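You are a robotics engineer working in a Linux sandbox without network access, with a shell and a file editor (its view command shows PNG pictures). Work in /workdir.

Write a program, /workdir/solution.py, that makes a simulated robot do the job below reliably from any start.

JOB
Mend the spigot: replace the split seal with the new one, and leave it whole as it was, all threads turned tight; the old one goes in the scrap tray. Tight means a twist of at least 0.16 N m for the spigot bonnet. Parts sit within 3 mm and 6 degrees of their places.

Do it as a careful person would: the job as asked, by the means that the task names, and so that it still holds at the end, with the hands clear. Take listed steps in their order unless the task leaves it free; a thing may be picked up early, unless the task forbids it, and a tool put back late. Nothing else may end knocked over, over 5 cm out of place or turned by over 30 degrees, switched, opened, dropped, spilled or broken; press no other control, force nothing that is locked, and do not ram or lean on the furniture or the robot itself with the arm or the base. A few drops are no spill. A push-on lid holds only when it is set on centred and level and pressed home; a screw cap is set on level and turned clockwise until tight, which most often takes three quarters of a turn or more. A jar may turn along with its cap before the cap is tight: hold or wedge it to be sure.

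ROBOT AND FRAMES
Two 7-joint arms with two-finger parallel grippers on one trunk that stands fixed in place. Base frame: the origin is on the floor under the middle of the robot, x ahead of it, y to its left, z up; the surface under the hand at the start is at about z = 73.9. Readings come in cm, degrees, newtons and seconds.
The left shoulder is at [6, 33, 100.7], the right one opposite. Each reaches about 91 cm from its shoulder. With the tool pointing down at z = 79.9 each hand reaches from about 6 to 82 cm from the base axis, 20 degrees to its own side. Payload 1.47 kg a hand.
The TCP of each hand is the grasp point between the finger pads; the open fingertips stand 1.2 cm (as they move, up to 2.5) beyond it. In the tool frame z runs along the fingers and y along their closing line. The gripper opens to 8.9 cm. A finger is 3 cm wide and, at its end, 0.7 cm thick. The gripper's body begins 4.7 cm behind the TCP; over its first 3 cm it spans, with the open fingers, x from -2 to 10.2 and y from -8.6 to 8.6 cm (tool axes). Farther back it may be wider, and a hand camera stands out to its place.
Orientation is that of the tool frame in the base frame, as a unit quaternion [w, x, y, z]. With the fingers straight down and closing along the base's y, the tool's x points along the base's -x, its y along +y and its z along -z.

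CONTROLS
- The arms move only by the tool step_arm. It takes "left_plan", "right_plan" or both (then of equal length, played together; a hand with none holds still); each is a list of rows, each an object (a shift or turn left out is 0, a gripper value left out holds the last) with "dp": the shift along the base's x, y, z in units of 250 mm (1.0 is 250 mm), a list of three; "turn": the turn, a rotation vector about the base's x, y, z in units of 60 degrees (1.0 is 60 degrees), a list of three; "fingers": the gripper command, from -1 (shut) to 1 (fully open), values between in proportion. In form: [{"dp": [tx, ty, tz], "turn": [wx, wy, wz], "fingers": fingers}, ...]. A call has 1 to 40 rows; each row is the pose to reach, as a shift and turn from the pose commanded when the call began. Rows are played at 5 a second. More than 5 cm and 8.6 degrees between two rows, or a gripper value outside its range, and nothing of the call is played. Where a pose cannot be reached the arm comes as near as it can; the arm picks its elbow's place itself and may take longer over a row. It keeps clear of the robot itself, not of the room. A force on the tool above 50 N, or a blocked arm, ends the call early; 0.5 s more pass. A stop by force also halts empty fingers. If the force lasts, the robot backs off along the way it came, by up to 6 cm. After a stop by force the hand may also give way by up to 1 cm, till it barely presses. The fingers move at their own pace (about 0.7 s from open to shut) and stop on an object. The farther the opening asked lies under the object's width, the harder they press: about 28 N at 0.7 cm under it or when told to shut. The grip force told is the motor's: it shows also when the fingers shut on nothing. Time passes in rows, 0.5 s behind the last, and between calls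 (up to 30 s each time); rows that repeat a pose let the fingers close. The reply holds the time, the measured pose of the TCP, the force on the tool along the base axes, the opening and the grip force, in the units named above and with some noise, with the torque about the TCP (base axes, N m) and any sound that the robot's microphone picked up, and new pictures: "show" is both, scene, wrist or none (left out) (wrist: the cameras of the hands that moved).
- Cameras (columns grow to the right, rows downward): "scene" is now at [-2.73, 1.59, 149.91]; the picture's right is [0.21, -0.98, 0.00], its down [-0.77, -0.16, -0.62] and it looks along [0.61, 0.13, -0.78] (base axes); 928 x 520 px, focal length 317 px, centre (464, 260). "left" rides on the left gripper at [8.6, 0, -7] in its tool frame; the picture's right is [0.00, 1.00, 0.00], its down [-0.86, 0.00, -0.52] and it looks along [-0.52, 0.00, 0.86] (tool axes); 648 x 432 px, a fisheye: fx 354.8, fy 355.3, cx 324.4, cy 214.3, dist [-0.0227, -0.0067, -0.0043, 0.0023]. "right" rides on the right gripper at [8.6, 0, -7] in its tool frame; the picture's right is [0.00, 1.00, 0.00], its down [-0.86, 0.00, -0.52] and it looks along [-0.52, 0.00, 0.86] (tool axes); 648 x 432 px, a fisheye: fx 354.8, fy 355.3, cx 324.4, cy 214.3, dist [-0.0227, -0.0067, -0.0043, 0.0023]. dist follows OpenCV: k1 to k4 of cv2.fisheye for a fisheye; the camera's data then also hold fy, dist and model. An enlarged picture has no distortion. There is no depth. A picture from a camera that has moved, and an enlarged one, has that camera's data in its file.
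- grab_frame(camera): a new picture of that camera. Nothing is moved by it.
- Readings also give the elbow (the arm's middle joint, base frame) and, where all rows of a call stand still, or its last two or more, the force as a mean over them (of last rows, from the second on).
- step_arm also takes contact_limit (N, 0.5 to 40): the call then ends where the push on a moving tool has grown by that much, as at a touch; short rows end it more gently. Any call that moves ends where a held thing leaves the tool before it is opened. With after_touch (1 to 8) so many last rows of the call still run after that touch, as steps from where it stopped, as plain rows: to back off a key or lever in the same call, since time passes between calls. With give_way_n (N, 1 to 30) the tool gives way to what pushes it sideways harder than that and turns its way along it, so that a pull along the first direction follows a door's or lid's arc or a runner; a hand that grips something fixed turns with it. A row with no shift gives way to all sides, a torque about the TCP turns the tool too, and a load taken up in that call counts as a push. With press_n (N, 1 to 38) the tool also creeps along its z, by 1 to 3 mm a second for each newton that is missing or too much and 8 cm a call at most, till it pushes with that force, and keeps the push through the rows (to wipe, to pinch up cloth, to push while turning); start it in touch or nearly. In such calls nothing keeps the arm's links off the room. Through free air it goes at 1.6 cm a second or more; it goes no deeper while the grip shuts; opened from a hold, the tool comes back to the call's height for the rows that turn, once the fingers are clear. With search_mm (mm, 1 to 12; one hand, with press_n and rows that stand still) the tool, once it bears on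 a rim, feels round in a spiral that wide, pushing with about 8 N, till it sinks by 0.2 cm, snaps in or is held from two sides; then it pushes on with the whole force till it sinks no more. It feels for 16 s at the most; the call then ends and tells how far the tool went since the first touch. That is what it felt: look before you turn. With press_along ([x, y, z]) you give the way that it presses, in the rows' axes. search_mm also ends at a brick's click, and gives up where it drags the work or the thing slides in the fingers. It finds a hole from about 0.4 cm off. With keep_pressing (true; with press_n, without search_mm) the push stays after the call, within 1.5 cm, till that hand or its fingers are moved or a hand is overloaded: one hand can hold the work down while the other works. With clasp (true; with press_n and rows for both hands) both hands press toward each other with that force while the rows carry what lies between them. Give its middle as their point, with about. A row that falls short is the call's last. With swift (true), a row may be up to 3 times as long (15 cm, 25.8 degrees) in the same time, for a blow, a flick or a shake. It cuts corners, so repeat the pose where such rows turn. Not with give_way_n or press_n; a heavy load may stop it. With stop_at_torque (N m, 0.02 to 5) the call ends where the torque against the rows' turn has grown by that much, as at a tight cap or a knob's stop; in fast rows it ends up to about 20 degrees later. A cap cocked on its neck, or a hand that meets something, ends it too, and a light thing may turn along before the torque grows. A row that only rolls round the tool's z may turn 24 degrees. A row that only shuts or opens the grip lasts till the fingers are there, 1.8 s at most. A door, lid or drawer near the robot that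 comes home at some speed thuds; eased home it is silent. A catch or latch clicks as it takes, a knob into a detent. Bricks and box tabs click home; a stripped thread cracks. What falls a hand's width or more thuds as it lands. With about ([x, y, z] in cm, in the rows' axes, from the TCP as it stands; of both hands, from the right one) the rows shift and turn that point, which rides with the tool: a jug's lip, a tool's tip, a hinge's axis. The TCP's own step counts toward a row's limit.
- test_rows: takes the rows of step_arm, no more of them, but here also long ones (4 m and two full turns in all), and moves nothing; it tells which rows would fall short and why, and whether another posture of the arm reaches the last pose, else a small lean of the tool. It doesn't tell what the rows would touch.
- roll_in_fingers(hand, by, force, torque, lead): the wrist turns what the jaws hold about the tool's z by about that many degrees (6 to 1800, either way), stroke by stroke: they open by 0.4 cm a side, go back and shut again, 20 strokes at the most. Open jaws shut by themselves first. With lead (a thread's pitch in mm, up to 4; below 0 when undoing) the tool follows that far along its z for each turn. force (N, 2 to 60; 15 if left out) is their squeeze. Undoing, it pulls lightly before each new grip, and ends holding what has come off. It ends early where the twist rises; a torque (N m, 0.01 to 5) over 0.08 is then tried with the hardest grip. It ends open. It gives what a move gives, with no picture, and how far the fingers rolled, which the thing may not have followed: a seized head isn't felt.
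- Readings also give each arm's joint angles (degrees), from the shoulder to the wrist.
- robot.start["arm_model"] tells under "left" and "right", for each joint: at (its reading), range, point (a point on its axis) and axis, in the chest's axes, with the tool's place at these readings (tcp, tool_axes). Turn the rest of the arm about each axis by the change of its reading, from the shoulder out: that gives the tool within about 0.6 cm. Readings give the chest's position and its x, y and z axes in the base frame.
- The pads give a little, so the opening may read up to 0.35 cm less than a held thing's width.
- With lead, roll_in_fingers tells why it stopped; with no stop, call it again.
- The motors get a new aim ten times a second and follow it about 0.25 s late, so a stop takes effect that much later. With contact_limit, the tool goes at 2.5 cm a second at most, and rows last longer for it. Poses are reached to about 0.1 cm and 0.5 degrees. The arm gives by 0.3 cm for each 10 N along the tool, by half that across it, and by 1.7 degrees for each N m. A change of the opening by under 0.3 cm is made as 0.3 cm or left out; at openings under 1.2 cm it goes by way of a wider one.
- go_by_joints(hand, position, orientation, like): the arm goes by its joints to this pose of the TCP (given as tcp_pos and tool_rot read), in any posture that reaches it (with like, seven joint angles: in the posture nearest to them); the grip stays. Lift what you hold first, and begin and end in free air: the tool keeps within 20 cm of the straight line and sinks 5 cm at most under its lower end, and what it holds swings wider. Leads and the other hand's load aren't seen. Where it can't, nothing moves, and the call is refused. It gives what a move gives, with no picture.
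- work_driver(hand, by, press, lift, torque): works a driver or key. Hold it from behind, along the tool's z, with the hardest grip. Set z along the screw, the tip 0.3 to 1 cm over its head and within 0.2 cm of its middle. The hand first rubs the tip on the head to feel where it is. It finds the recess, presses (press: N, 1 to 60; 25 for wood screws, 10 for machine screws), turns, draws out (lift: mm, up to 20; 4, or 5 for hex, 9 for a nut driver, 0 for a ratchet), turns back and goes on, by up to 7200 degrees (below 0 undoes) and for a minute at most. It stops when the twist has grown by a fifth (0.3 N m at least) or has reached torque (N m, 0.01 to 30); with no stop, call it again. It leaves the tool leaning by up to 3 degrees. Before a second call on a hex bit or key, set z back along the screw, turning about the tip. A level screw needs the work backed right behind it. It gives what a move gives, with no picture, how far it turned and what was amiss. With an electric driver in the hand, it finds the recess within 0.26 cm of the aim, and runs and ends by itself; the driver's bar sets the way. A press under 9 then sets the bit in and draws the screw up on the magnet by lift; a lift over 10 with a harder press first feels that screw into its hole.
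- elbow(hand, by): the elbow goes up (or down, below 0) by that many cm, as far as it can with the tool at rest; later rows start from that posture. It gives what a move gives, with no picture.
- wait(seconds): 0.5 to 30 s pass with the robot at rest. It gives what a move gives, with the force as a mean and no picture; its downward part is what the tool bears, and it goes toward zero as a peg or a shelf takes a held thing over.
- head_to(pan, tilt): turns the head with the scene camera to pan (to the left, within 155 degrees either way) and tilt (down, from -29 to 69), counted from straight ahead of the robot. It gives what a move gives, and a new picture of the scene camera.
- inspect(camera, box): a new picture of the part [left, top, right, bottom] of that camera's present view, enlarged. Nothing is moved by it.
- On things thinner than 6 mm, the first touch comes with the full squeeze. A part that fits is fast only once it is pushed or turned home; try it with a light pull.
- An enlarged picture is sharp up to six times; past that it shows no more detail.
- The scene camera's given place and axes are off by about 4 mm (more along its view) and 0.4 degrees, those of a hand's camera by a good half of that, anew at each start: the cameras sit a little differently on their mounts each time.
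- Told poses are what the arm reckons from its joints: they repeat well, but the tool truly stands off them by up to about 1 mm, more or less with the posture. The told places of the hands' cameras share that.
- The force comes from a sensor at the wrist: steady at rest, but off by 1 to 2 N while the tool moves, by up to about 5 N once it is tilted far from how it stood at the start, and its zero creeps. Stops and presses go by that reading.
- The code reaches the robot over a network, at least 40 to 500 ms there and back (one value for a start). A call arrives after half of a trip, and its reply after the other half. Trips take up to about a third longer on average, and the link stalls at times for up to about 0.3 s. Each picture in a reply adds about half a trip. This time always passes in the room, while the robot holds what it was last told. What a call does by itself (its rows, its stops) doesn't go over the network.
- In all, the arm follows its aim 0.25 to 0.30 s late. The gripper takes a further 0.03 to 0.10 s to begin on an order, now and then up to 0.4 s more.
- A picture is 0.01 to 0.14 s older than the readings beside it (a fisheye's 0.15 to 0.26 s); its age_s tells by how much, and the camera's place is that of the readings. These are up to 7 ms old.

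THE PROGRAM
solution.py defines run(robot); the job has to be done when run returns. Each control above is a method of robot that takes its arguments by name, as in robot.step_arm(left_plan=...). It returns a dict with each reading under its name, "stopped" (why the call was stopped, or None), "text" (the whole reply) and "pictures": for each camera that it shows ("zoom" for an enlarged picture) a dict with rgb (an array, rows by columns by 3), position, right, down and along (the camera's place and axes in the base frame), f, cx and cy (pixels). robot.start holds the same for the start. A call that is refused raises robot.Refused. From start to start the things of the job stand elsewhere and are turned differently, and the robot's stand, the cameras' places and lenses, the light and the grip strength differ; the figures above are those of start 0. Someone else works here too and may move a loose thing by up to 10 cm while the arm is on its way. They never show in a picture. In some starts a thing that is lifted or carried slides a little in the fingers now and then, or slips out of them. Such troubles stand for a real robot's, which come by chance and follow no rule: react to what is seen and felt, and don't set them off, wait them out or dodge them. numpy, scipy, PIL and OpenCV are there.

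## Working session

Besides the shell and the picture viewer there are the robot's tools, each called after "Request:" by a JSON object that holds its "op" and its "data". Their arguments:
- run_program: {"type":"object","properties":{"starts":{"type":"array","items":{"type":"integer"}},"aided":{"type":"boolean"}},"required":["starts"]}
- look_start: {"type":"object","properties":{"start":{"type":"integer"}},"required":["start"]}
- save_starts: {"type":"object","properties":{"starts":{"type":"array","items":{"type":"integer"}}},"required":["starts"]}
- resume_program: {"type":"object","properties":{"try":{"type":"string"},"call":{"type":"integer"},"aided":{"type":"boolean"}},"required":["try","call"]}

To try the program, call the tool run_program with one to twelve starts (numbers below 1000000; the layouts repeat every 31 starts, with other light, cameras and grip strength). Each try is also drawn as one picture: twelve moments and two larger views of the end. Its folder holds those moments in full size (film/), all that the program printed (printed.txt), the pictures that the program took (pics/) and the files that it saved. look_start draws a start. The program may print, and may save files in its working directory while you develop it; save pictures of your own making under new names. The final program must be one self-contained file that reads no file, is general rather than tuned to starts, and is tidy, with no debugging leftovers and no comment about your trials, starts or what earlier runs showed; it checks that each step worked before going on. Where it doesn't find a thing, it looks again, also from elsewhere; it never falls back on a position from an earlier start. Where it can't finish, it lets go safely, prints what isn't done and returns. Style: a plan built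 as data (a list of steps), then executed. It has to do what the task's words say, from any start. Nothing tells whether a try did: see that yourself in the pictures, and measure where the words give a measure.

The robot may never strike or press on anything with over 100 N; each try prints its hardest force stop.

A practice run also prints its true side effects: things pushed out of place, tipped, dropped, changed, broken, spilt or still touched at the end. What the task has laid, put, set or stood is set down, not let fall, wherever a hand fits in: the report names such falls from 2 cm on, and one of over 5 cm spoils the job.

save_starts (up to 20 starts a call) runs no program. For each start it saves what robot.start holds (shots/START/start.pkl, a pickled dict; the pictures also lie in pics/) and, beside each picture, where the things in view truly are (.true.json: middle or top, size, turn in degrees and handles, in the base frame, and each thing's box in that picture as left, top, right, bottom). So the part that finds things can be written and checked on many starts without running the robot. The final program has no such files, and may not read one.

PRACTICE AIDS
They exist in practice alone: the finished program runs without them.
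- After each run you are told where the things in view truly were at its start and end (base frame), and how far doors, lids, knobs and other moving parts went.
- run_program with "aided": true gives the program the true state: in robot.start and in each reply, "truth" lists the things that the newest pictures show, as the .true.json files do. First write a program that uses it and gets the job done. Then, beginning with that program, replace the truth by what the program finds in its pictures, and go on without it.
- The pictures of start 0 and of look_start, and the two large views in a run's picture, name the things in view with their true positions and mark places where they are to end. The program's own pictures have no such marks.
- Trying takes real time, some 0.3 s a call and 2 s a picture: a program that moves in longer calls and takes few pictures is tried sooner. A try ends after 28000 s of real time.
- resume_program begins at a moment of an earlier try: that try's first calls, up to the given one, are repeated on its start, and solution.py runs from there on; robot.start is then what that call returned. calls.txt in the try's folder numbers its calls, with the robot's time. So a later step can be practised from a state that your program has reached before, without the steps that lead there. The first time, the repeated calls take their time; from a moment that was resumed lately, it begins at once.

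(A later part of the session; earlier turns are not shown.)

```bash
cd /workdir; wc -l dev/sol.py solution.py; sed -n 1,420p dev/sol.py
```

```text
  1465 dev/sol.py
  1598 solution.py
  3063 total
"""Mend the spigot: open it, swap the split seal for the new one, and close it tight again.

The job is the list of steps in PLAN. Each step looks before it acts and checks its result;
after a setback (a part that slipped, was moved or did not seat) it is taken up again from
what is then seen. Lengths are in cm, angles in degrees, forces in newtons.
"""
from dataclasses import dataclass, replace
from itertools import product

import cv2
import numpy as np
from scipy import ndimage
from scipy.spatial.transform import Rotation

UP = np.array([0.0, 0.0, 1.0])
TABLE = 74.0
NECK = 9.05            # top of the spigot's open neck, above the table
BORE = 1.4             # inner radius of that neck
TRAY = (5.5, 4.25)     # half length and half width of the scrap tray

FULL_OPENING = 8.9
FINGER_TIP = 2.45      # how far shut fingers reach beyond the TCP
PINCH = 1.7            # how far beyond the TCP they pinch a standing part
WRIST_REACH = 63.5     # from the shoulder to the wrist joint
WORK_YAW = 90.0        # at the spigot the hand's camera looks along the table

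TIGHT = 0.16           # N m that the bonnet has to bear
TIGHTEN_TO = 0.3
HARDEST_PUSH = 38.0
ATTEMPTS = 10
DEAD_END = 7.0         # the cost of a grip or a place that gets a part no further


class Setback(Exception):
    """A step did not come off; it may be tried again."""


class Slipped(Setback):
    """The held part left the fingers."""


class Missing(Exception):
    """A thing is nowhere to be seen."""


# ---------------------------------------------------------------- parts and poses

def unit(vectors):
    return vectors / np.linalg.norm(vectors, axis=-1, keepdims=True)


def heading(angle):
    """The level direction at this angle from the base's x."""
    angle = np.radians(angle)
    return np.stack([np.cos(angle), np.sin(angle), 0 * angle], axis=-1)


def tilted(tilts, step):
    """Directions that lean from the vertical by these angles, to all sides."""
    return [np.sin(tilt) * heading(turn) + np.cos(tilt) * UP
            for tilt, turn in product(np.radians(tilts), np.arange(0.0, 360, step))]


def angle_of(vector):
    return np.degrees(np.arctan2(vector[1], vector[0]))


def apart(a, b):
    """The level distance between points."""
    return np.linalg.norm(np.subtract(a, b)[..., :2], axis=-1)


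def wrapped(angle):
    return (angle + 180) % 360 - 180


@dataclass(frozen=True)
class Pose:
    """Where a round part is: the middle of its base, and the direction of its axis."""
    base: np.ndarray
    axis: np.ndarray

    def at(self, height):
        return self.base + np.multiply.outer(height, self.axis)

    def moved(self, twist, pivot):
        """Shifted by twist[:3] and turned about the pivot by the rotation vector twist[3:]."""
        turn = Rotation.from_rotvec(twist[3:], degrees=True)
        return Pose(pivot + turn.apply(self.base - pivot) + twist[:3], turn.apply(self.axis))

    @property
    def upright(self):
        return self.axis[2] > 0.7

    @property
    def lying(self):
        return abs(self.axis[2]) <= 0.7


@dataclass(frozen=True)
class Part:
    """A round part; heights count from its base along its axis."""
    name: str
    colour: str
    shape: tuple        # stacked cylinders: (radius, from, to)
    rims: tuple = ()    # circles that show as edges: (radius, height)
    seat: float = 0.0   # height of its base above the table when it is fitted
    hold: float = 0.0   # height of the TCP in an upright grip
    width: float = 0.0  # the opening in that grip
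    waist: float = 0.0  # where it is taken in any other grip
    paint: float = 0.0  # height at which its colour begins
    droop: float = 0.0  # how far its top end sinks when it lies

    @property
    def length(self):
        return self.shape[-1][2]

    @property
    def radius(self):
        return max(radius for radius, _, _ in self.shape)

    def above(self, height):
        """What is left of the part above this height."""
        return replace(self, rims=tuple(rim for rim in self.rims if rim[1] >= height),
                       shape=tuple((r, max(low, height), high) for r, low, high in self.shape
                                   if high > height))

    def below(self, height):
        return replace(self, shape=tuple((r, low, min(high, height)) for r, low, high in self.shape if low < height))

    def surface(self, pose, rings=3):
        """Points on each of its cylinders."""
        across = unit(np.cross(pose.axis, UP if pose.lying else heading(0.0)))
        ring = heading(np.arange(0, 360, 15.0))[:, :2] @ [across, np.cross(pose.axis, across)]
        return np.array([np.concatenate([centre + r * ring for centre in pose.at(np.linspace(low, high, rings))])
                         for r, low, high in self.shape])


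BONNET = Part('bonnet', 'red', shape=((2.19, 0, 4.95),),
              rims=((2.19, 0), (1.75, 0), (2.19, 4.95), (0.66, 4.95)),
              seat=7.87, hold=3.45, width=4.4, waist=2.6)
STEM = Part('stem', 'red', shape=((1.19, 0, 2), (0.9, 2, 3.6), (0.59, 3.6, 6.2)),
            rims=((1.19, 0), (1.19, 2), (0.59, 5), (0.45, 6.2)),
            seat=8.8, hold=4.7, width=1.8, waist=2.1, paint=5.0, droop=8.0)
NEW_SEAL = Part('new seal', 'blue', shape=((0.93, 0, 0.3), (1.27, 0.3, 2.17), (0.78, 2.17, 3.77)),
                rims=((0.93, 0), (1.27, 0.3), (1.27, 2.17), (0.78, 2.17), (0.7, 3.77)),
                seat=6.6, hold=5.1, width=1.5, waist=2.1)
OLD_SEAL = replace(NEW_SEAL, name='split seal', colour='tan')
CLOSED = replace(BONNET, name='bonnet with the stem showing',
                 shape=BONNET.shape + ((0.59, 4.95, 7.13),),
                 rims=((2.19, 0), (2.19, 4.95), (0.59, 5.93), (0.45, 7.13)))
BODY = Part('body of the spigot', 'black', shape=((0.8, 2, 3.8), (1.95, 3.8, NECK)))
PIPE = Part('pipe with its flange and nut', 'black', shape=((1, 2, 5.4), (1.7, 5.4, 7.5), (1, 7.5, 8.2)), seat=5.6)
BRACKET = np.array(list(product([6.2], np.linspace(-3, 3, 9), np.linspace(1, 7.9, 9))))


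@dataclass(frozen=True)
class Stance:
    """A pose of a hand. Its camera looks toward yaw; lean tilts the fingers to the camera's side."""
    tcp: np.ndarray
    yaw: float
    lean: float = 0.0

    @property
    def rotation(self):
        return Rotation.from_euler('ZY', [self.yaw, 180 + self.lean], degrees=True)

    @property
    def overhang(self):
        """How far the lowest corner of a finger is under the TCP."""
        lean = np.radians(self.lean)
        return FINGER_TIP * np.cos(lean) + 1.5 * abs(np.sin(lean))

    def shifted(self, by):
        return replace(self, tcp=self.tcp + by)

    def level_at(self, z):
        return self.shifted((z - self.tcp[2]) * UP)

    def toward(self, other, share):
        return Stance(self.tcp + share * (other.tcp - self.tcp), self.yaw + share * (other.yaw - self.yaw),
                      self.lean + share * (other.lean - self.lean))

    def to_tool(self, pose):
        back = self.rotation.inv()
        return Pose(back.apply(pose.base - self.tcp), back.apply(pose.axis))

    def from_tool(self, pose):
        return Pose(self.tcp + self.rotation.apply(pose.base), self.rotation.apply(pose.axis))


# ---------------------------------------------------------------- seeing

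class View:
    """A picture with its camera, and the colours in it balanced on the pale green table."""

    def __init__(self, picture, hand=None):
        mount = hand.mount if hand else np.zeros(6)
        told = np.array([picture['right'], picture['down'], picture['along']], float)
        self.origin = picture['position'] + mount[:3] @ told
        self.axes = Rotation.from_rotvec(mount[3:], degrees=True).as_matrix().T @ told
        self.fingers = (hand.stance, hand.opening) if hand else None

        self.focal = np.array([picture['f'], picture.get('fy', picture['f'])])
        self.centre = np.array([picture['cx'], picture['cy']])
        self.angles = np.linspace(0, 1.4, 2000)
        if picture.get('model') == 'fisheye':
            self.radii = self.angles * np.polyval([*picture['dist'][::-1], 1], self.angles ** 2)
        else:
            self.radii = np.tan(self.angles)

        self.rgb = cv2.GaussianBlur(picture['rgb'].astype(np.float32), (0, 0), 0.8)
        logs = np.log(cv2.GaussianBlur(self.rgb, (0, 0), 0.6) + 6)
        self.light = logs[..., 1]
        self.red, self.blue = logs[..., 0] - self.light, logs[..., 2] - self.light
        table = ((abs(self.red + self.blue + 0.24) < 0.11) & (abs(self.red - self.blue) < 0.2)
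                 & (self.light > 4.3))
        if table.mean() > 0.02:
            self.red -= np.median(self.red[table]) + 0.11
            self.blue -= np.median(self.blue[table]) + 0.11

    def project(self, points):
        local = (points - self.origin) @ self.axes.T
        aside = np.linalg.norm(local[..., :2], axis=-1, keepdims=True) + 1e-9
        radius = np.interp(np.arctan2(aside, local[..., 2:]), self.angles, self.radii)
        return self.centre + self.focal * local[..., :2] / aside * radius

    def rays(self, pixels):
        flat = (pixels - self.centre) / self.focal
        radius = np.linalg.norm(flat, axis=-1, keepdims=True) + 1e-9
        angle = np.interp(radius, self.radii, self.angles)
        return np.concatenate([flat / radius * np.sin(angle), np.cos(angle)], axis=-1) @ self.axes

    def hit(self, rays, z):
        """Where the rays meet this level."""
        return self.origin + rays * (z - self.origin[2]) / np.minimum(rays[..., 2:], -1e-3)

    @staticmethod
    def sample(image, pixels, border=cv2.BORDER_REPLICATE):
        return cv2.remap(image, pixels.astype(np.float32), None, cv2.INTER_LINEAR, borderMode=border)

    def mask(self, colour):
        r, b = self.red, self.blue
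        if colour == 'table':
            sure = maybe = (abs(r + b + 0.25) < 0.09) & (abs(r - b) < 0.08) & (self.light > 4.0)
        elif colour == 'red':
            sure, maybe = r + 1.5 * np.minimum(b, 0) > 0.25, (r > 0.2) & (r > -b)
        elif colour == 'blue':
            sure, maybe = (b - r > 0.55) & (b > 0.15), (b - r > 0.35) & (b > 0.05)
        elif colour == 'yellow':
            sure = maybe = (b < -0.45) & (r + 0.15 * b < 0.1)
        else:
            sure = maybe = (b < -0.3) & (r + 0.15 * b > 0.08) & (r < -0.65 * b)
        core = cv2.morphologyEx(sure.astype(np.uint8), cv2.MORPH_OPEN, np.ones((3, 3)))
        return cv2.dilate(core, np.ones((7, 7))) & maybe

    def patches(self, colour):
        """The outlines of the patches of this colour."""
        outlines, _ = cv2.findContours(self.mask(colour), cv2.RETR_EXTERNAL, cv2.CHAIN_APPROX_NONE)
        return [outline[:, 0] for outline in outlines]

    def edges(self, part, pose):
        """Points on those edges of the part that the camera can see, and the edges' directions."""
        eye = self.origin - pose.base
        outward = eye - (eye @ pose.axis) * pose.axis
        plane = unit(np.array([outward, np.cross(pose.axis, outward)]))
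        points, tangents = [], []
        for radius, height in part.rims:
            turns = np.linspace(0, 360, int(16 + 20 * radius), endpoint=False)
            points.append(pose.at(height) + radius * heading(turns)[:, :2] @ plane)
            tangents.append(heading(turns + 90)[:, :2] @ plane)
        for (radius, low, high), side in product(part.shape, (-1, 1)):
            heights = np.arange(low + 0.15, high - 0.1, 0.25)
            turn = side * np.degrees(np.arccos(min(radius / np.linalg.norm(outward), 1)))
            points.append(pose.at(heights) + radius * heading(turn)[:2] @ plane)
            tangents.append(np.tile(pose.axis, (len(heights), 1)))
        points, tangents = np.concatenate(points), np.concatenate(tangents)

        sight = points[:, None] + np.arange(0.1, 7, 0.1)[:, None] * unit(self.origin - points)[:, None]
        along = (sight - pose.base) @ pose.axis
        aside = np.linalg.norm(sight - pose.at(along), axis=-1)
        hidden = np.any([(aside < radius - 0.02) & (along > low + 0.01) & (along < high - 0.01)
                         for radius, low, high in part.shape], axis=(0, 2))
        if self.fingers:
            stance, opening = self.fingers
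            x, y, z = np.moveaxis((sight - stance.tcp) @ stance.rotation.as_matrix(), -1, 0)
            behind = (abs(x) < 1.55) & (abs(abs(y) - opening / 2 - 0.6) < 0.7) & (z < FINGER_TIP + 0.1)
            hidden |= behind.any(axis=1) & (behind.any(axis=1).mean() < 0.8)
        return points[~hidden], tangents[~hidden]

    def fit(self, part, pose, shifts, turns=(), pivot=None):
        """Move the pose, by up to the given shifts and turns, till its edges lie on the picture's.

        Returns the pose and how sharply its edges show, from 0 to 1.
        """
        twists = np.array([[*shift, 0, 0, 0] for shift in shifts] + [[0, 0, 0, *turn] for turn in turns])
        pivot = pose.at(part.length / 2) if pivot is None else pivot
        first, amounts = pose, np.zeros(len(twists))
        for scale in (1, 0.3, 0.1):
            points, tangents = self.edges(part, pose)
            if len(points) < 10:
                return pose, 0.0
            pixels = self.project(points)
            normals = unit(self.project(points + 0.02 * tangents) - pixels + 1e-9)[:, ::-1] * [-1, 1]
            flow = twists[:, None, :3] + np.cross(np.radians(twists[:, None, 3:]), points - pivot)
            across = ((self.project(points + flow / 100) - pixels) * normals).sum(axis=-1) * 100
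            reach = abs(across).max(axis=1) * scale
            if not reach.sum() < self.light.shape[1]:
                return pose, 0.0

            # Edge strength along each normal, in quarters of a pixel.
            half = int(4 * reach.sum()) + 4
            offsets = np.arange(-half - 2, half + 3)[:, None] / 4
            colours = self.sample(self.rgb, pixels[:, None] + offsets * normals[:, None])
            slope = np.linalg.norm(colours[:, 4:] - colours[:, :-4], axis=-1)
            strength = slope / (slope + np.minimum(2 + 0.06 * colours[:, 2:-2].max(axis=-1), 8))

            counts = np.clip(reach / 1.5, 5, 14 if len(twists) < 4 else 6).astype(int)
            ranges = [np.linspace(-scale, scale, 2 * count + 1) for count in counts]
            steps = np.stack(np.meshgrid(*ranges), axis=-1).reshape(-1, len(ranges))
            scores = strength[np.arange(len(points)), (4 * steps @ across + half + 0.5).astype(int)].mean(axis=1)
            best = np.argmax(scores - 0.02 * ((amounts + steps) ** 2).sum(axis=1))
            amounts += steps[best]
            pose = first.moved(amounts @ twists, pivot)
        return pose, scores[best]

    def silhouette(self, part, pose):
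        """The mask that the coloured portion of the part would fill."""
        layers = [(part.above(part.paint), 1)]
        if (self.origin - pose.base) @ pose.axis < part.paint:
            layers.append((part.below(part.paint), 0))
        drawn = np.zeros(self.light.shape, np.uint8)
        for portion, value in layers:
            for cylinder in portion.surface(pose):
                cv2.fillConvexPoly(drawn, cv2.convexHull(self.project(cylinder).round().astype(np.int32)), value)
        return drawn

    def blot_out(self, part, pose):
        """Take the colour out of the picture where this part is."""
        blot = cv2.dilate(self.silhouette(part, pose), np.ones((3, 3))) > 0
        self.red[blot] = self.blue[blot] = 0

    def coverage(self, part, pose):
        """The share of that mask that has the part's colour."""
        drawn = self.silhouette(part, pose)
        return np.count_nonzero(drawn & self.mask(part.colour)) / max(np.count_nonzero(drawn), 1)

    def overlap(self, part, pose, patch):
        """How well that mask matches the patch, from 0 to 1."""
        drawn = self.silhouette(part, pose)
        seen = cv2.fillPoly(np.zeros_like(drawn), [patch], 1)
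        return np.count_nonzero(drawn & seen) / np.count_nonzero(drawn | seen)


@dataclass(frozen=True)
class Sighting:
    """A patch that has the colour and about the size of a part, if that part is at this place."""
    patch: np.ndarray
    ray: np.ndarray
    place: np.ndarray
    misfit: float


def sightings(view, part, level):
    """What could be the part, were its base at this level. An unpainted portion may hide some of it."""
    painted = part.above(part.paint)
    span = 1.08 * np.sqrt(sum(2 * radius * (high - low) for radius, low, high in painted.shape))
    for patch in view.patches(part.colour):
        rays = view.rays(cv2.convexHull(patch)[:, 0])
        moments = cv2.moments(patch)
        if moments['m00'] < 4:
            continue
        ray = view.rays(np.array([moments['m10'], moments['m01']]) / moments['m00'])
        middle = view.hit(ray, level + (part.paint + part.length) / 2)
        size = np.sqrt(abs(np.cross(rays, np.roll(rays, 1, axis=0)).sum(axis=0) @ ray) / 2)
        excess = np.log(size * np.linalg.norm(middle - view.origin) / span)
        if ray[2] < -0.3 and (-1.0 if part.paint else -0.55) < excess < 0.55:
            yield Sighting(patch, ray, np.array([*middle[:2], level]), abs(excess))


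def likeliest(found, least):
    """Of (pose, score) pairs, the pose with the best score if that is at least so much; or None."""
    return max([(None, least), *found], key=lambda pair: pair[1])[0]


# ---------------------------------------------------------------- what is on the table

class Bench:
    """What is known of the table: its bare places, and where the things of the job are."""

    def __init__(self):
        self.cells = np.stack(np.meshgrid(np.arange(10.0, 115), np.arange(-80.0, 81), [TABLE],
                                          indexing='ij'), axis=-1)[:, :, 0]
        self.bare = np.zeros(self.cells.shape[:2], bool)
        self.spigot = None      # foot of its axis
        self.pipe = heading(0.0)
        self.tray = None        # its middle, and the direction of its long side
        self.fitted = [OLD_SEAL, STEM, BONNET]
        self.loose = {}         # part: pose

    def notice(self, view):
        """Take in what a picture shows of the table, the tray and the new seal."""
        seen = view.sample(view.mask('table'), view.project(self.cells), cv2.BORDER_CONSTANT)
        self.bare |= ndimage.binary_opening(seen, np.ones((2, 2)))
        for patch in view.patches('yellow'):
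            rays = view.rays(patch)
            middle, sides, angle = cv2.minAreaRect(view.hit(rays, TABLE + 1.1)[:, :2].astype(np.float32))
            middle = np.array([*middle, TABLE])
            excess = np.sort(sides)[::-1] - 2 * np.array(TRAY)
            if rays[:, 2].max() < -0.5 and np.all(abs(excess - 1.2) < 2) and self.bare_round(middle, 9) > 0.3:
                self.tray = Pose(middle, heading(angle + 90.0 * (sides[1] > sides[0])))
        if NEW_SEAL in self.loose:
            last = self.loose[NEW_SEAL].base
            places = [place for place in self.places_of(view, NEW_SEAL) if apart(place, last) < 13]
            if len(places) == 1 and apart(places[0], last) > 3:
                self.loose[NEW_SEAL] = Pose(places[0], UP)

    def bare_round(self, point, radius):
        """The share of the table that is bare on a circle round the point."""
        return self.bare[abs(apart(self.cells, point) - radius) < 1].sum() / (4 * np.pi * radius)
```

```bash
cd /workdir; sed -n 420,940p dev/sol.py
```

```text
        return self.bare[abs(apart(self.cells, point) - radius) < 1].sum() / (4 * np.pi * radius)

    def places_of(self, view, part):
        """Places on the table where the picture shows something like the part, the likeliest first."""
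        found = sorted(sightings(view, part, TABLE), key=lambda sighting: sighting.misfit)
        return [sighting.place for sighting in found
                if self.bare_round(sighting.place, 4) > 0.3 or self.floor(sighting.place) > TABLE]

    def find_upright(self, views, part, level):
        """The pose of the part that stands at this level, from the picture that shows it best; or None."""
        found = []
        for view in views:
            for sighting in sightings(view, part, level):
                if self.bare_round(sighting.place, 9) > 0.3:
                    pose, sharpness = view.fit(part, Pose(sighting.place, UP), np.eye(3)[:2])
                    found.append((pose, sharpness * view.overlap(part, pose, sighting.patch)))
        return likeliest(found, 0.5)

    def find_pipe(self, views):
        """The direction in which the pipe leaves the spigot."""
        root, near_side = self.spigot + PIPE.seat * UP, replace(PIPE.below(6), rims=((1.6, 5.4), (1.6, 6)))
        fits = max(([view.fit(near_side, Pose(root, axis), [], [12 * UP], root) for view in views]
                    for axis in tilted([90], 15)), key=lambda fits: sum(sharpness for _, sharpness in fits))
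        return unit(np.median([pose.axis for pose, _ in fits], axis=0))

    def on_plate(self, points, margin=0.0):
        offset = points - self.spigot
        return ((abs(offset @ self.pipe - 1) < 5.5 + margin)
                & (abs(offset @ np.cross(UP, self.pipe)) < 6 + margin))

    def overhung(self, points):
        """Are the points under the spigot's body or its pipe?"""
        along, aside = np.array([self.pipe, np.cross(UP, self.pipe)]) @ (points - self.spigot).T
        return (np.hypot(along, aside) < BODY.radius - 0.2) | ((along > 0) & (along < PIPE.length) & (abs(aside) < 1))

    def in_tray(self, points, margin=0.0):
        offset = points - self.tray.base
        return ((abs(offset @ self.tray.axis) < TRAY[0] + margin)
                & (abs(offset @ np.cross(UP, self.tray.axis)) < TRAY[1] + margin))

    def floor(self, point, margin=0.0):
        """The level on which a loose part rests here, or anywhere within the margin."""
        on_plate = self.spigot is not None and self.on_plate(point, margin)
        return TABLE + 0.45 * bool(on_plate or (self.tray and self.in_tray(point)))

    def seated(self, part, raised=0.0):
        return Pose(self.spigot + (part.seat + raised) * UP, UP)

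    def is_seated(self, part, pose):
        return pose is not None and np.linalg.norm(pose.base - self.seated(part).base) < 0.25

    def perched(self, pose):
        """Is a part in this pose up on the spigot?"""
        return pose.base[2] > TABLE + 6 and apart(pose.base, self.spigot) < 3

    def showing(self, part, pose):
        """The portion of a part in this pose that the spigot's neck does not hide."""
        sunk = self.perched(pose) and part.radius < BORE
        return part.above(min(TABLE + NECK - 0.5 - pose.base[2], part.length - 1)) if sunk else part

    def obstacles(self, without=None):
        """Points on all that a hand must keep off. What is not known rises like a ramp."""
        unknown = np.maximum.accumulate(self.bare, axis=0) & ~self.bare
        things, points = [(part, pose) for part, pose in self.loose.items() if part != without], []
        if self.spigot is not None:
            unknown &= ~self.on_plate(self.cells, 1.5)
            things += [(part, self.seated(part)) for part in (BODY, *self.fitted)]
            things.append((PIPE, replace(self.seated(PIPE), axis=self.pipe)))
            points.append(self.spigot + BRACKET @ [self.pipe, np.cross(UP, self.pipe), UP])
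        points += [part.surface(pose, rings=5).reshape(-1, 3)[::2] for part, pose in things]
        if self.tray:
            unknown &= ~self.in_tray(self.cells, 2)
            rim = self.in_tray(self.cells, 0.5) & ~self.in_tray(self.cells, -0.5)
            points.append(self.cells[rim] + 2.2 * UP)
        depth = ndimage.distance_transform_edt(unknown)
        ramp = (depth > 2) & (depth < 16)
        points.append(self.cells[ramp] + np.outer(2 * depth[ramp] - 4, UP))
        return np.concatenate(points)

    @property
    def middle(self):
        """The middle of the table, where a part that slips has most room to roll."""
        return self.cells[self.bare].mean(axis=0)

    def free_spots(self):
        """Places with bare table all round, each with the room that it has."""
        taken = ~self.bare | self.in_tray(self.cells, 1) | self.on_plate(self.cells, 1)
        for part, pose in self.loose.items():
            taken |= apart(self.cells, pose.at(part.length / 2)) < 3
        room = ndimage.distance_transform_edt(~taken)[::2, ::2]
        return zip(self.cells[::2, ::2][room > 4.5], room[room > 4.5])

    def recognise(self, view, part, last):
        """The pose in which a close picture shows a loose part, given the last that was known; or None."""
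        unmoved, sharpness = view.fit(part, last, 0.5 * np.eye(3)[:2], [] if abs(last.axis[2]) == 1 else [8 * UP])
        unmoved = [(unmoved, sharpness * view.coverage(part, unmoved))]
        if part is STEM and BONNET in self.loose and apart(self.loose[BONNET].base, last.base) < 20:
            bonnet = self.recognise(view, BONNET, self.loose[BONNET])
            if bonnet:  # it has the colour of the stem's tip
                self.loose[BONNET] = bonnet
                view.blot_out(BONNET, bonnet)
        on_floor = [seen for seen in sightings(view, part, TABLE) if apart(seen.place, last.base) < 14]
        found = [self.resting_fit(view, part, seen, axis)
                 for seen, axis in product(on_floor, (UP, -UP, *tilted([90 + part.droop], 15)))]
        on_neck = []
        if apart(last.base, self.spigot) < 14:
            found += [(pose, score) for pose, score in self.fits_on_spigot(view, part) if score > 0.5]
            on_neck = [seen for seen in sightings(view, part, TABLE + NECK)
                       if apart(seen.place, self.spigot) < part.length]
        if not likeliest(found, 0.6):
            propped = (self.resting_fit(view, part, seen, axis)
                       for seen, axis in product(on_floor + on_neck, tilted([18, 36, 54, 72, 100], 30)))
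            found += [(pose, score - 0.07) for pose, score in propped]
        if last.lying:  # from its side, the bonnet looks alike both ways round
            found = [(pose, score + 0.02 * pose.axis @ last.axis) for pose, score in found]
        was_bare = self.bare_round(last.base, 1.5) > 0.2 or self.floor(last.base) > TABLE
        return likeliest(found, 0.38 if was_bare else 0.5) or likeliest(unmoved, 0.5)

    def resting_fit(self, view, part, sighting, axis):
        """The pose and score of a part that rests where it is sighted, with about this axis."""
        middle, ray, shifts = (part.paint + part.length) / 2, sighting.ray, list(0.5 * np.eye(3)[:2])
        if sighting.place[2] > TABLE:
            level = ray * [1, 1, 0]
            depth = (self.spigot + middle * axis - view.origin) @ level / (level @ level + 1e-3)
            centre, shifts = view.origin + depth * ray, [*shifts, 2 * ray]
        else:
            lift = -part.surface(Pose(-middle * axis, axis))[..., 2].min()
            centre = view.hit(ray, self.floor(view.hit(ray, TABLE + lift)) + lift)
        guess = Pose(centre - middle * axis, axis)
        showing = self.showing(part, guess)
        pose, sharpness = view.fit(showing, guess, shifts, [12 * UP] if abs(axis[2]) < 1 else [], centre)
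        return pose, sharpness * view.overlap(showing, pose, sighting.patch)

    def fits_on_spigot(self, view, part):
        """Poses, with their scores, of a part that stands upright on the spigot."""
        for raised in np.arange(0, 6.5, 0.8):
            guess = self.seated(part, raised)
            showing = self.showing(part, guess)
            pose, sharpness = view.fit(showing, guess, [0.5 * UP, 0.4 * view.axes[0]])
            yield pose, sharpness * view.coverage(showing, pose)

    def on_spigot(self, view, part):
        return likeliest(self.fits_on_spigot(view, part), 0.5)


# ---------------------------------------------------------------- a hand

@dataclass
class Load:
    """A part in a hand. Its poses are in the tool's frame."""
    part: Part
    pose: Pose
    width: float
    lean: float         # of the hand that took it
    seen: Pose = None   # as the camera measured it; None unless the grip is good enough to fit the part
    sag: float = 0.0    # how much too early it last touched down


class Hand:
    """An arm with its gripper and its camera."""

    def __init__(self, robot, side):
        self.robot, self.side, self.reply = robot, side, robot.start
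        model = robot.start['arm_model'][side]
        self.shoulder = np.add(robot.start['chest position'], model['point'][0])
        self.swing_sense = np.sign(model['axis'][0][2])
        self.roll_sense = -np.sign(np.dot(model['axis'][6], model['tool_axes'][2]))
        self.mount = np.zeros(6)    # error of the camera's place and turn, in its own axes
        self.idle = np.zeros(6)     # the force and torque that the sensor reads in free air
        self.load = None
        self.snags = []             # stances that did not work
        outward = np.sign(self.shoulder[1]) * heading(90.0)
        self.rest = np.array([*self.shoulder[:2], TABLE + 32]) + 42 * heading(0.0) + 12 * outward

    def read(self, name):
        return np.array(self.reply[f'{self.side}_{name}'], float)

    @property
    def opening(self):
        return float(self.read('opening'))

    @property
    def force(self):
        return self.read('force') - self.idle[:3]

    @property
    def torque(self):
        return self.read('ft_torque') - self.idle[3:]

    @property
    def rotation(self):
        return Rotation.from_quat(np.roll(self.read('tool_rot'), -1))

    @property
    def stance(self):
        """The measured pose; its yaw is counted the way that the wrist is wound."""
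        tcp, (_, closing, along) = self.read('tcp_pos'), self.rotation.as_matrix().T
        wound = self.bearing(tcp) + 180 + self.roll_sense * self.read('joint angles')[6]
        yaw = wound + wrapped(angle_of(closing) - 90 - wound)
        return Stance(tcp, yaw, np.degrees(np.arctan2(-along @ heading(yaw), -along[2])))

    def bearing(self, point):
        return angle_of(point - self.shoulder)

    def unwound(self, stance):
        """The same stance, with the yaw that the wrist can reach without passing its stop."""
        bearing = self.bearing(stance.tcp)
        return replace(stance, yaw=bearing + (stance.yaw - bearing) % 360)

    def wrist(self, stance):
        along = stance.rotation.apply(UP)
        inward = -heading(self.bearing(stance.tcp))
        return stance.tcp - 24.7 * along + 7.6 * unit(inward - (inward @ along) * along)

    def outward(self, stance):
        """How far the fingers point away from the shoulder; far out, the wrist would tip over."""
        return stance.rotation.apply(UP) @ heading(self.bearing(stance.tcp))

    def reaches(self, stance):
        return (22 < np.linalg.norm(self.wrist(stance) - self.shoulder) < WRIST_REACH
                and abs(wrapped(stance.yaw - self.bearing(stance.tcp))) > 25 and self.outward(stance) < 0.6)

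    def clearance(self, stance, opening, obstacles):
        """The least gap that gripper, camera and forearm leave to the obstacles and the table."""
        half, axes = opening / 2, stance.rotation.as_matrix()
        boxes = np.array([[(-1.5, half, 0), (1.5, half + 0.8, FINGER_TIP)],
                          [(-1.5, half, -2), (1.5, half + 1.2, 1.2)],
                          [(-1.6, half, -3.5), (1.6, half + 3, -1)],
                          [(-2.2, 0, -8), (2.2, 5.7 + 0.65 * half, -3.5)],
                          [(-3.7, 0, -19), (3.7, 5.3, -8)],
                          [(3.7, 0, -12), (10.7, 1.8, -6.3)],
                          [(-6, 0, -31), (6, 6, -17)]])
        local = (obstacles - stance.tcp) @ axes
        local[:, 1] = abs(local[:, 1])
        gap = np.maximum(boxes[:, None, 0] - local, local - boxes[:, None, 1]).max(axis=2).min(initial=9)
        lowest = stance.tcp[2] + (boxes[3:] * axes[2]).min(axis=1).sum(axis=1).min()
        wrist = self.wrist(stance)
        arm = wrist + np.outer([0, 0.15, 0.3], self.shoulder + 15 * UP - wrist)
        arm_gap = np.linalg.norm(obstacles - arm[:, None], axis=2).min(initial=99) - 6.5
        return min(gap, arm_gap, lowest - TABLE, wrist[2] - 6.5 - TABLE)

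    def snag(self, stance, trouble):
        """Note that the stance did not work, so that another is tried next; returns the setback."""
        self.snags.append(stance)
        return Setback(trouble)

    def snags_near(self, stance):
        return sum(apart(snag.tcp, stance.tcp) < 5 and abs(wrapped(snag.yaw - stance.yaw)) < 50
                   and abs(snag.lean - stance.lean) < 25 for snag in self.snags)

    def look(self):
        """Come to rest and take a picture."""
        self.take(self.robot.wait(seconds=0.5))
        return View(self.robot.grab_frame(camera=self.side)['pictures'][self.side], self)

    def take(self, reply):
        """Keep the reply's readings; returns why its call was stopped, or an empty string."""
        self.reply, stopped = reply, reply['stopped'] or ''
        if self.load and (self.opening < 0.5 or 'left the tool' in stopped):
            raise Slipped(f'the {self.load.part.name} slipped out of the fingers')
        return stopped

    def play(self, rows, **options):
        return self.take(self.robot.step_arm(**{f'{self.side}_plan': rows}, **options))

    def move(self, *goals, pace=3.0, **options):
        """Go straight from stance to stance, at so many cm a row; returns why it was stopped, if it was."""
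        start = self.stance
        askew = (start.rotation * self.rotation.inv()).as_rotvec(degrees=True)
        count = int((np.linalg.norm(askew) + 6.5) / 7.5)
        path = [(start.tcp, Rotation.from_rotvec(askew * share, degrees=True) * self.rotation)
                for share in np.linspace(0, 1, count + 1)]
        for goal in goals:
            goal = replace(goal, yaw=start.yaw + wrapped(goal.yaw - start.yaw))
            turn = abs(goal.yaw - start.yaw) + abs(goal.lean - start.lean)
            count = int(np.ceil(max(1, np.linalg.norm(goal.tcp - start.tcp) / pace, turn / 7.5)))
            stances = [start.toward(goal, (i + 1) / count) for i in range(count)]
            path += [(stance.tcp, stance.rotation) for stance in stances]
            start = goal
        for first in range(1, len(path), 23):
            origin, attitude = path[first - 1]
            rows = [{'dp': ((tcp - origin) / 25).tolist(),
                     'turn': ((rotation * attitude.inv()).as_rotvec(degrees=True) / 60).tolist()}
                    for tcp, rotation in path[first:first + 23]]
            stopped = self.play(rows + rows[-1:], **options)
            if stopped:
                return stopped
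        return ''

    def misses(self, goal):
        """How far the hand is off the stance; five degrees count as a cm."""
        turn = np.degrees((goal.rotation * self.rotation.inv()).magnitude())
        return max(np.linalg.norm(goal.tcp - self.stance.tcp), turn / 5)

    def settle(self, goal, within=0.16):
        """In free air, make good what is left of the way to the stance."""
        for _ in range(4):
            if self.misses(goal) > within:
                self.move(goal)

    def nudge(self, by):
        """Shift the aim by so much, whatever the hand bears on."""
        count = int(np.linalg.norm(by) / 3) + 1
        return self.play([{'dp': (by / 25 * min(row / count, 1)).tolist()} for row in range(1, count + 3)])

    def open_to(self, opening):
        self.play([{'fingers': float(np.clip(2 * opening / FULL_OPENING - 1, -1, 1))}] * 3)

    def tare(self):
        self.idle = np.r_[self.read('force'), self.read('ft_torque')]

    def ease(self):
        """Give way till the hand bears on nothing."""
        for _ in range(8):
            if np.linalg.norm(self.force) < 3:
                return
            self.nudge(self.force * [0.02, 0.02, 0.04])

    def fit_load(self, view, guess, span=1.0):
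        """The held part's pose in the tool's frame as the picture shows it, and how sharply."""
        stance = self.stance
        x, y, z = stance.rotation.as_matrix().T
        pose, sharpness = view.fit(self.load.part, stance.from_tool(guess), [0.6 * span * x, span * z],
                                   [14 * span * y], stance.tcp + 1.2 * z)
        return stance.to_tool(pose), sharpness

    def follow_slide(self):
        """Correct the held part's pose if it has slid in the fingers."""
        load, view = self.load, self.look()
        _, unmoved = self.fit_load(view, load.seen, span=0.05)
        seen, sharpness = self.fit_load(view, load.seen)
        if sharpness < 0.4 or abs(self.opening - load.width) > 0.35:
            load.seen = None
            raise Setback(f'the {load.part.name} has slid too far in the fingers')
        if sharpness > unmoved + 0.08:
            load.pose = Pose(load.pose.base + seen.base - load.seen.base,
                             unit(load.pose.axis + seen.axis - load.seen.axis))
            load.seen = seen

    def release(self):
        self.load = None
        self.open_to(self.opening + 2.2)

    def roll(self, by, **options):
        """Turn the bonnet along its thread; returns why that ended, if it did."""
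        return self.take(self.robot.roll_in_fingers(hand=self.side, by=by, lead=3 if by > 0 else -3, **options))

    def raise_elbow(self):
        """Bring the elbow back up if it has swung aside."""
        stance = self.stance
        swing = self.swing_sense * self.read('joint angles')[0] - self.bearing(stance.tcp)
        if abs(swing) > 35 and abs(stance.lean) < 5:
            self.take(self.robot.elbow(hand=self.side, by=15))

    def untangle(self):
        """Rise to the resting place, and there take the plain posture: elbow up, wrist unwound."""
        self.nudge(10 * UP)
        self.nudge(self.rest - self.stance.tcp)
        bearing = self.bearing(self.rest)
        orientation = np.roll(Stance(self.rest, bearing + 180).rotation.as_quat(), 1)
        self.take(self.robot.go_by_joints(hand=self.side, position=self.rest.tolist(), orientation=orientation.tolist(),
                                          like=[float(self.swing_sense * bearing), 0, 0, 100, 0, 85, 0]))


# ---------------------------------------------------------------- choosing grips and places

@dataclass(frozen=True)
class Choice:
    """A way to take or to set down a part."""
    cost: float
    hand: Hand
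    stance: Stance
    width: float
    lift: float = 4.5       # from how far above the hand comes down
    plain: bool = False     # whether it is the grip in which the part can be fitted
    cramped: bool = False
    run_in: float = 0.0     # how far ahead of the stance the hand comes down, to go on level from there

    @property
    def opening(self):
        return min(self.width + 1 if self.cramped else max(self.width + 2.6, 4.5), FULL_OPENING)

    @property
    def beside(self):
        return self.stance.shifted(self.run_in * heading(self.stance.yaw))

    @property
    def hover(self):
        return self.beside.shifted(self.lift * UP)

    def squeezed_in(self, pose):
        """The like grips for a tight corner: barely open, by the pads' edges or tips, askew, or from the side."""
        backs = (0, 0.7, 2.5) if self.plain and self.width > NEW_SEAL.width else (0, 0.7)
        shifts = [self.stance.rotation.apply([aside, 0, -back]) for aside, back in product((-1.1, 0, 1.1), backs)]
        turns = (0,)
        if pose.lying and abs(self.stance.to_tool(pose).axis[1]) < 0.5:
            shifts += [slide * pose.axis * [1, 1, 0] for slide in (-2.2, -1.5, 1.5, 2.2)]
            turns = (0, -15, 15, -30, 30)
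        for shift, turn, run_in in product(shifts, turns, (0, 4, -4)):
            tip = self.stance.tcp + shift + self.stance.rotation.apply(1.2 * UP)
            stance = Stance(tip, self.stance.yaw + turn, self.stance.lean)
            yield replace(self, cost=self.cost + np.linalg.norm(shift) + abs(turn) / 10 + abs(run_in) / 4,
                          stance=stance.shifted(stance.rotation.apply(-1.2 * UP)), width=self.width + abs(turn) / 30,
                          plain=False, cramped=True, run_in=run_in)

    def clearance(self, obstacles):
        """The least gap on the way in, and with the fingers shut."""
        gap = self.hand.clearance(self.stance, self.width, obstacles)
        for stance in (self.stance, self.stance.toward(self.beside, 0.5),
                       *(self.beside.toward(self.hover, share) for share in np.linspace(0, 1, 5))):
            if gap > 0:
                gap = min(gap, self.hand.clearance(stance, self.opening, obstacles))
        return gap


def cheapest(choices, obstacles, leads_on=None):
    """The choice in reach that costs least, or None. A narrow gap costs more, as does a dead end."""
    best, least = None, np.inf
    for choice in sorted(choices, key=lambda choice: choice.cost):
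        hand, stance = choice.hand, choice.stance
        if choice.cost >= least:
            break
        gap = choice.clearance(obstacles) if hand.reaches(stance) and hand.reaches(choice.hover) else 0
        if gap > 0.1:
            cost = choice.cost + 2 * max(2 - gap, 0) ** 2 + 5 * max(hand.outward(stance) - 0.25, 0)
            cost += 3 * hand.snags_near(stance)
            if cost < least and leads_on and not leads_on(choice):
                cost += DEAD_END
            if cost < least:
                best, least = replace(choice, cost=cost), cost
    return best


def grips(part, pose, floor):
    """The ways to take a part: (stance, width, whether it is taken by its top, from above)."""
    if pose.upright:
        for yaw in np.arange(0, 360, 15.0):
            yield Stance(pose.at(part.hold - PINCH) + PINCH * UP, yaw), part.width, True
    if pose.lying:
        ways = [(angle_of(pose.axis) + turn, part.length if turn % 180 else 2 * part.radius)
                for turn in (0, 90, 180, 270)]
    else:
        ways = [(yaw, 2 * part.radius) for yaw in np.arange(0, 360, 30.0)]
    for (yaw, width), lean in product(ways, (-28, 0, 20, 35, 50, 62)):
        stance = Stance(pose.at(part.length / 2 if width == part.length else part.waist), yaw, lean)
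        stance = stance.shifted(-1.2 * stance.rotation.apply(UP))
        if lean or not pose.upright:
            yield stance.level_at(max(stance.tcp[2], floor + 0.3 + stance.overhang)), width, False


def centred(part, held):
    """The pose in the tool's frame into which the closing fingers push a part."""
    axis = held.axis if abs(held.axis[1]) > 0.8 else unit(held.axis * [1, 0, 1])
    return Pose(held.at(part.length / 2) * [1, 0, 1] - part.length / 2 * axis, axis)


def resting_lean(held, lean):
    """The lean at which a hand that took a part at this lean had best set it down: upright if it can."""
    if abs(held.axis[1]) < 0.5:
        upright = np.degrees(np.arctan2(held.axis[0], -held.axis[2]))
        for candidate in (upright, wrapped(upright - 90), wrapped(upright + 90)):
            if -38 < candidate < 74:
                return float(np.clip(candidate, -30, 66))
    return lean


# ---------------------------------------------------------------- the job

class Job:
    """The steps of the job, and the handling that they share."""

    def __init__(self, robot):
        self.robot = robot
        self.hands = [Hand(robot, side) for side in ('left', 'right')]
        self.main = self.hands[0]   # the hand that works at the spigot
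        self.bench = Bench()

    # -- getting about

    def look(self, hand=None):
        view = hand.look() if hand else View(self.robot.grab_frame(camera='scene')['pictures']['scene'])
        self.bench.notice(view)
        return view

    def passes(self, hand, stance, obstacles):
        """Do the hand and its load keep well off everything in this stance?"""
        if hand.load:
            points = hand.load.part.surface(stance.from_tool(hand.load.pose)).reshape(-1, 3)
            middle = points.mean(axis=0)
            under = obstacles[apart(obstacles, middle) < apart(points, middle).max() + 2]
            if points[:, 2].min() < under[:, 2].max(initial=TABLE + 2.5) + 1.7:
                return False
        return stance.tcp[2] > TABLE + 6.5 and hand.clearance(stance, hand.opening, obstacles) > 2

    def cross(self, hand, goal):
        """Go to the stance over whatever is in the way. A load is kept low, to fall little if it slips."""
        start, goal = hand.stance, hand.unwound(goal)
        if abs(goal.yaw - start.yaw) > 30 and max(start.lean, goal.lean) > 25:
            self.cross(hand, replace(start, lean=min(start.lean, 0)))
            self.cross(hand, replace(goal, lean=min(goal.lean, 0)))
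            start = hand.stance
        pace, path = 2.0 if hand.load else 3.5, []
        way = max(apart(start.tcp, goal.tcp) / pace, (abs(goal.yaw - start.yaw) + abs(goal.lean - start.lean)) / 7.5)
        if way > 0.4:
            obstacles, levels = self.bench.obstacles(), []
            line = [start.toward(goal, share) for share in np.linspace(0, 1, int(way) + 2)]
            for stance in line:
                z = min(start.tcp[2], goal.tcp[2]) if hand.load else stance.tcp[2]
                while z < TABLE + 32 and not self.passes(hand, stance.level_at(z), obstacles):
                    z += 0.7
                levels.append(z)
            path = [stance.level_at(z) for stance, z in zip(line, ndimage.maximum_filter1d(levels, 3))]
            path = [path[0], *path, path[-1]]
        if hand.misses(goal) > 0.16 and hand.move(*path, goal, pace=pace):
            raise hand.snag(goal, f'the {hand.side} hand met something on its way')

    def withdraw(self, hand):
        """Take the hand to its own side, out of the way."""
        if apart(hand.stance.tcp, hand.rest) > 3:
            stance = hand.stance
            self.cross(hand, Stance(hand.rest, stance.yaw + hand.bearing(hand.rest) - hand.bearing(stance.tcp)))
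```

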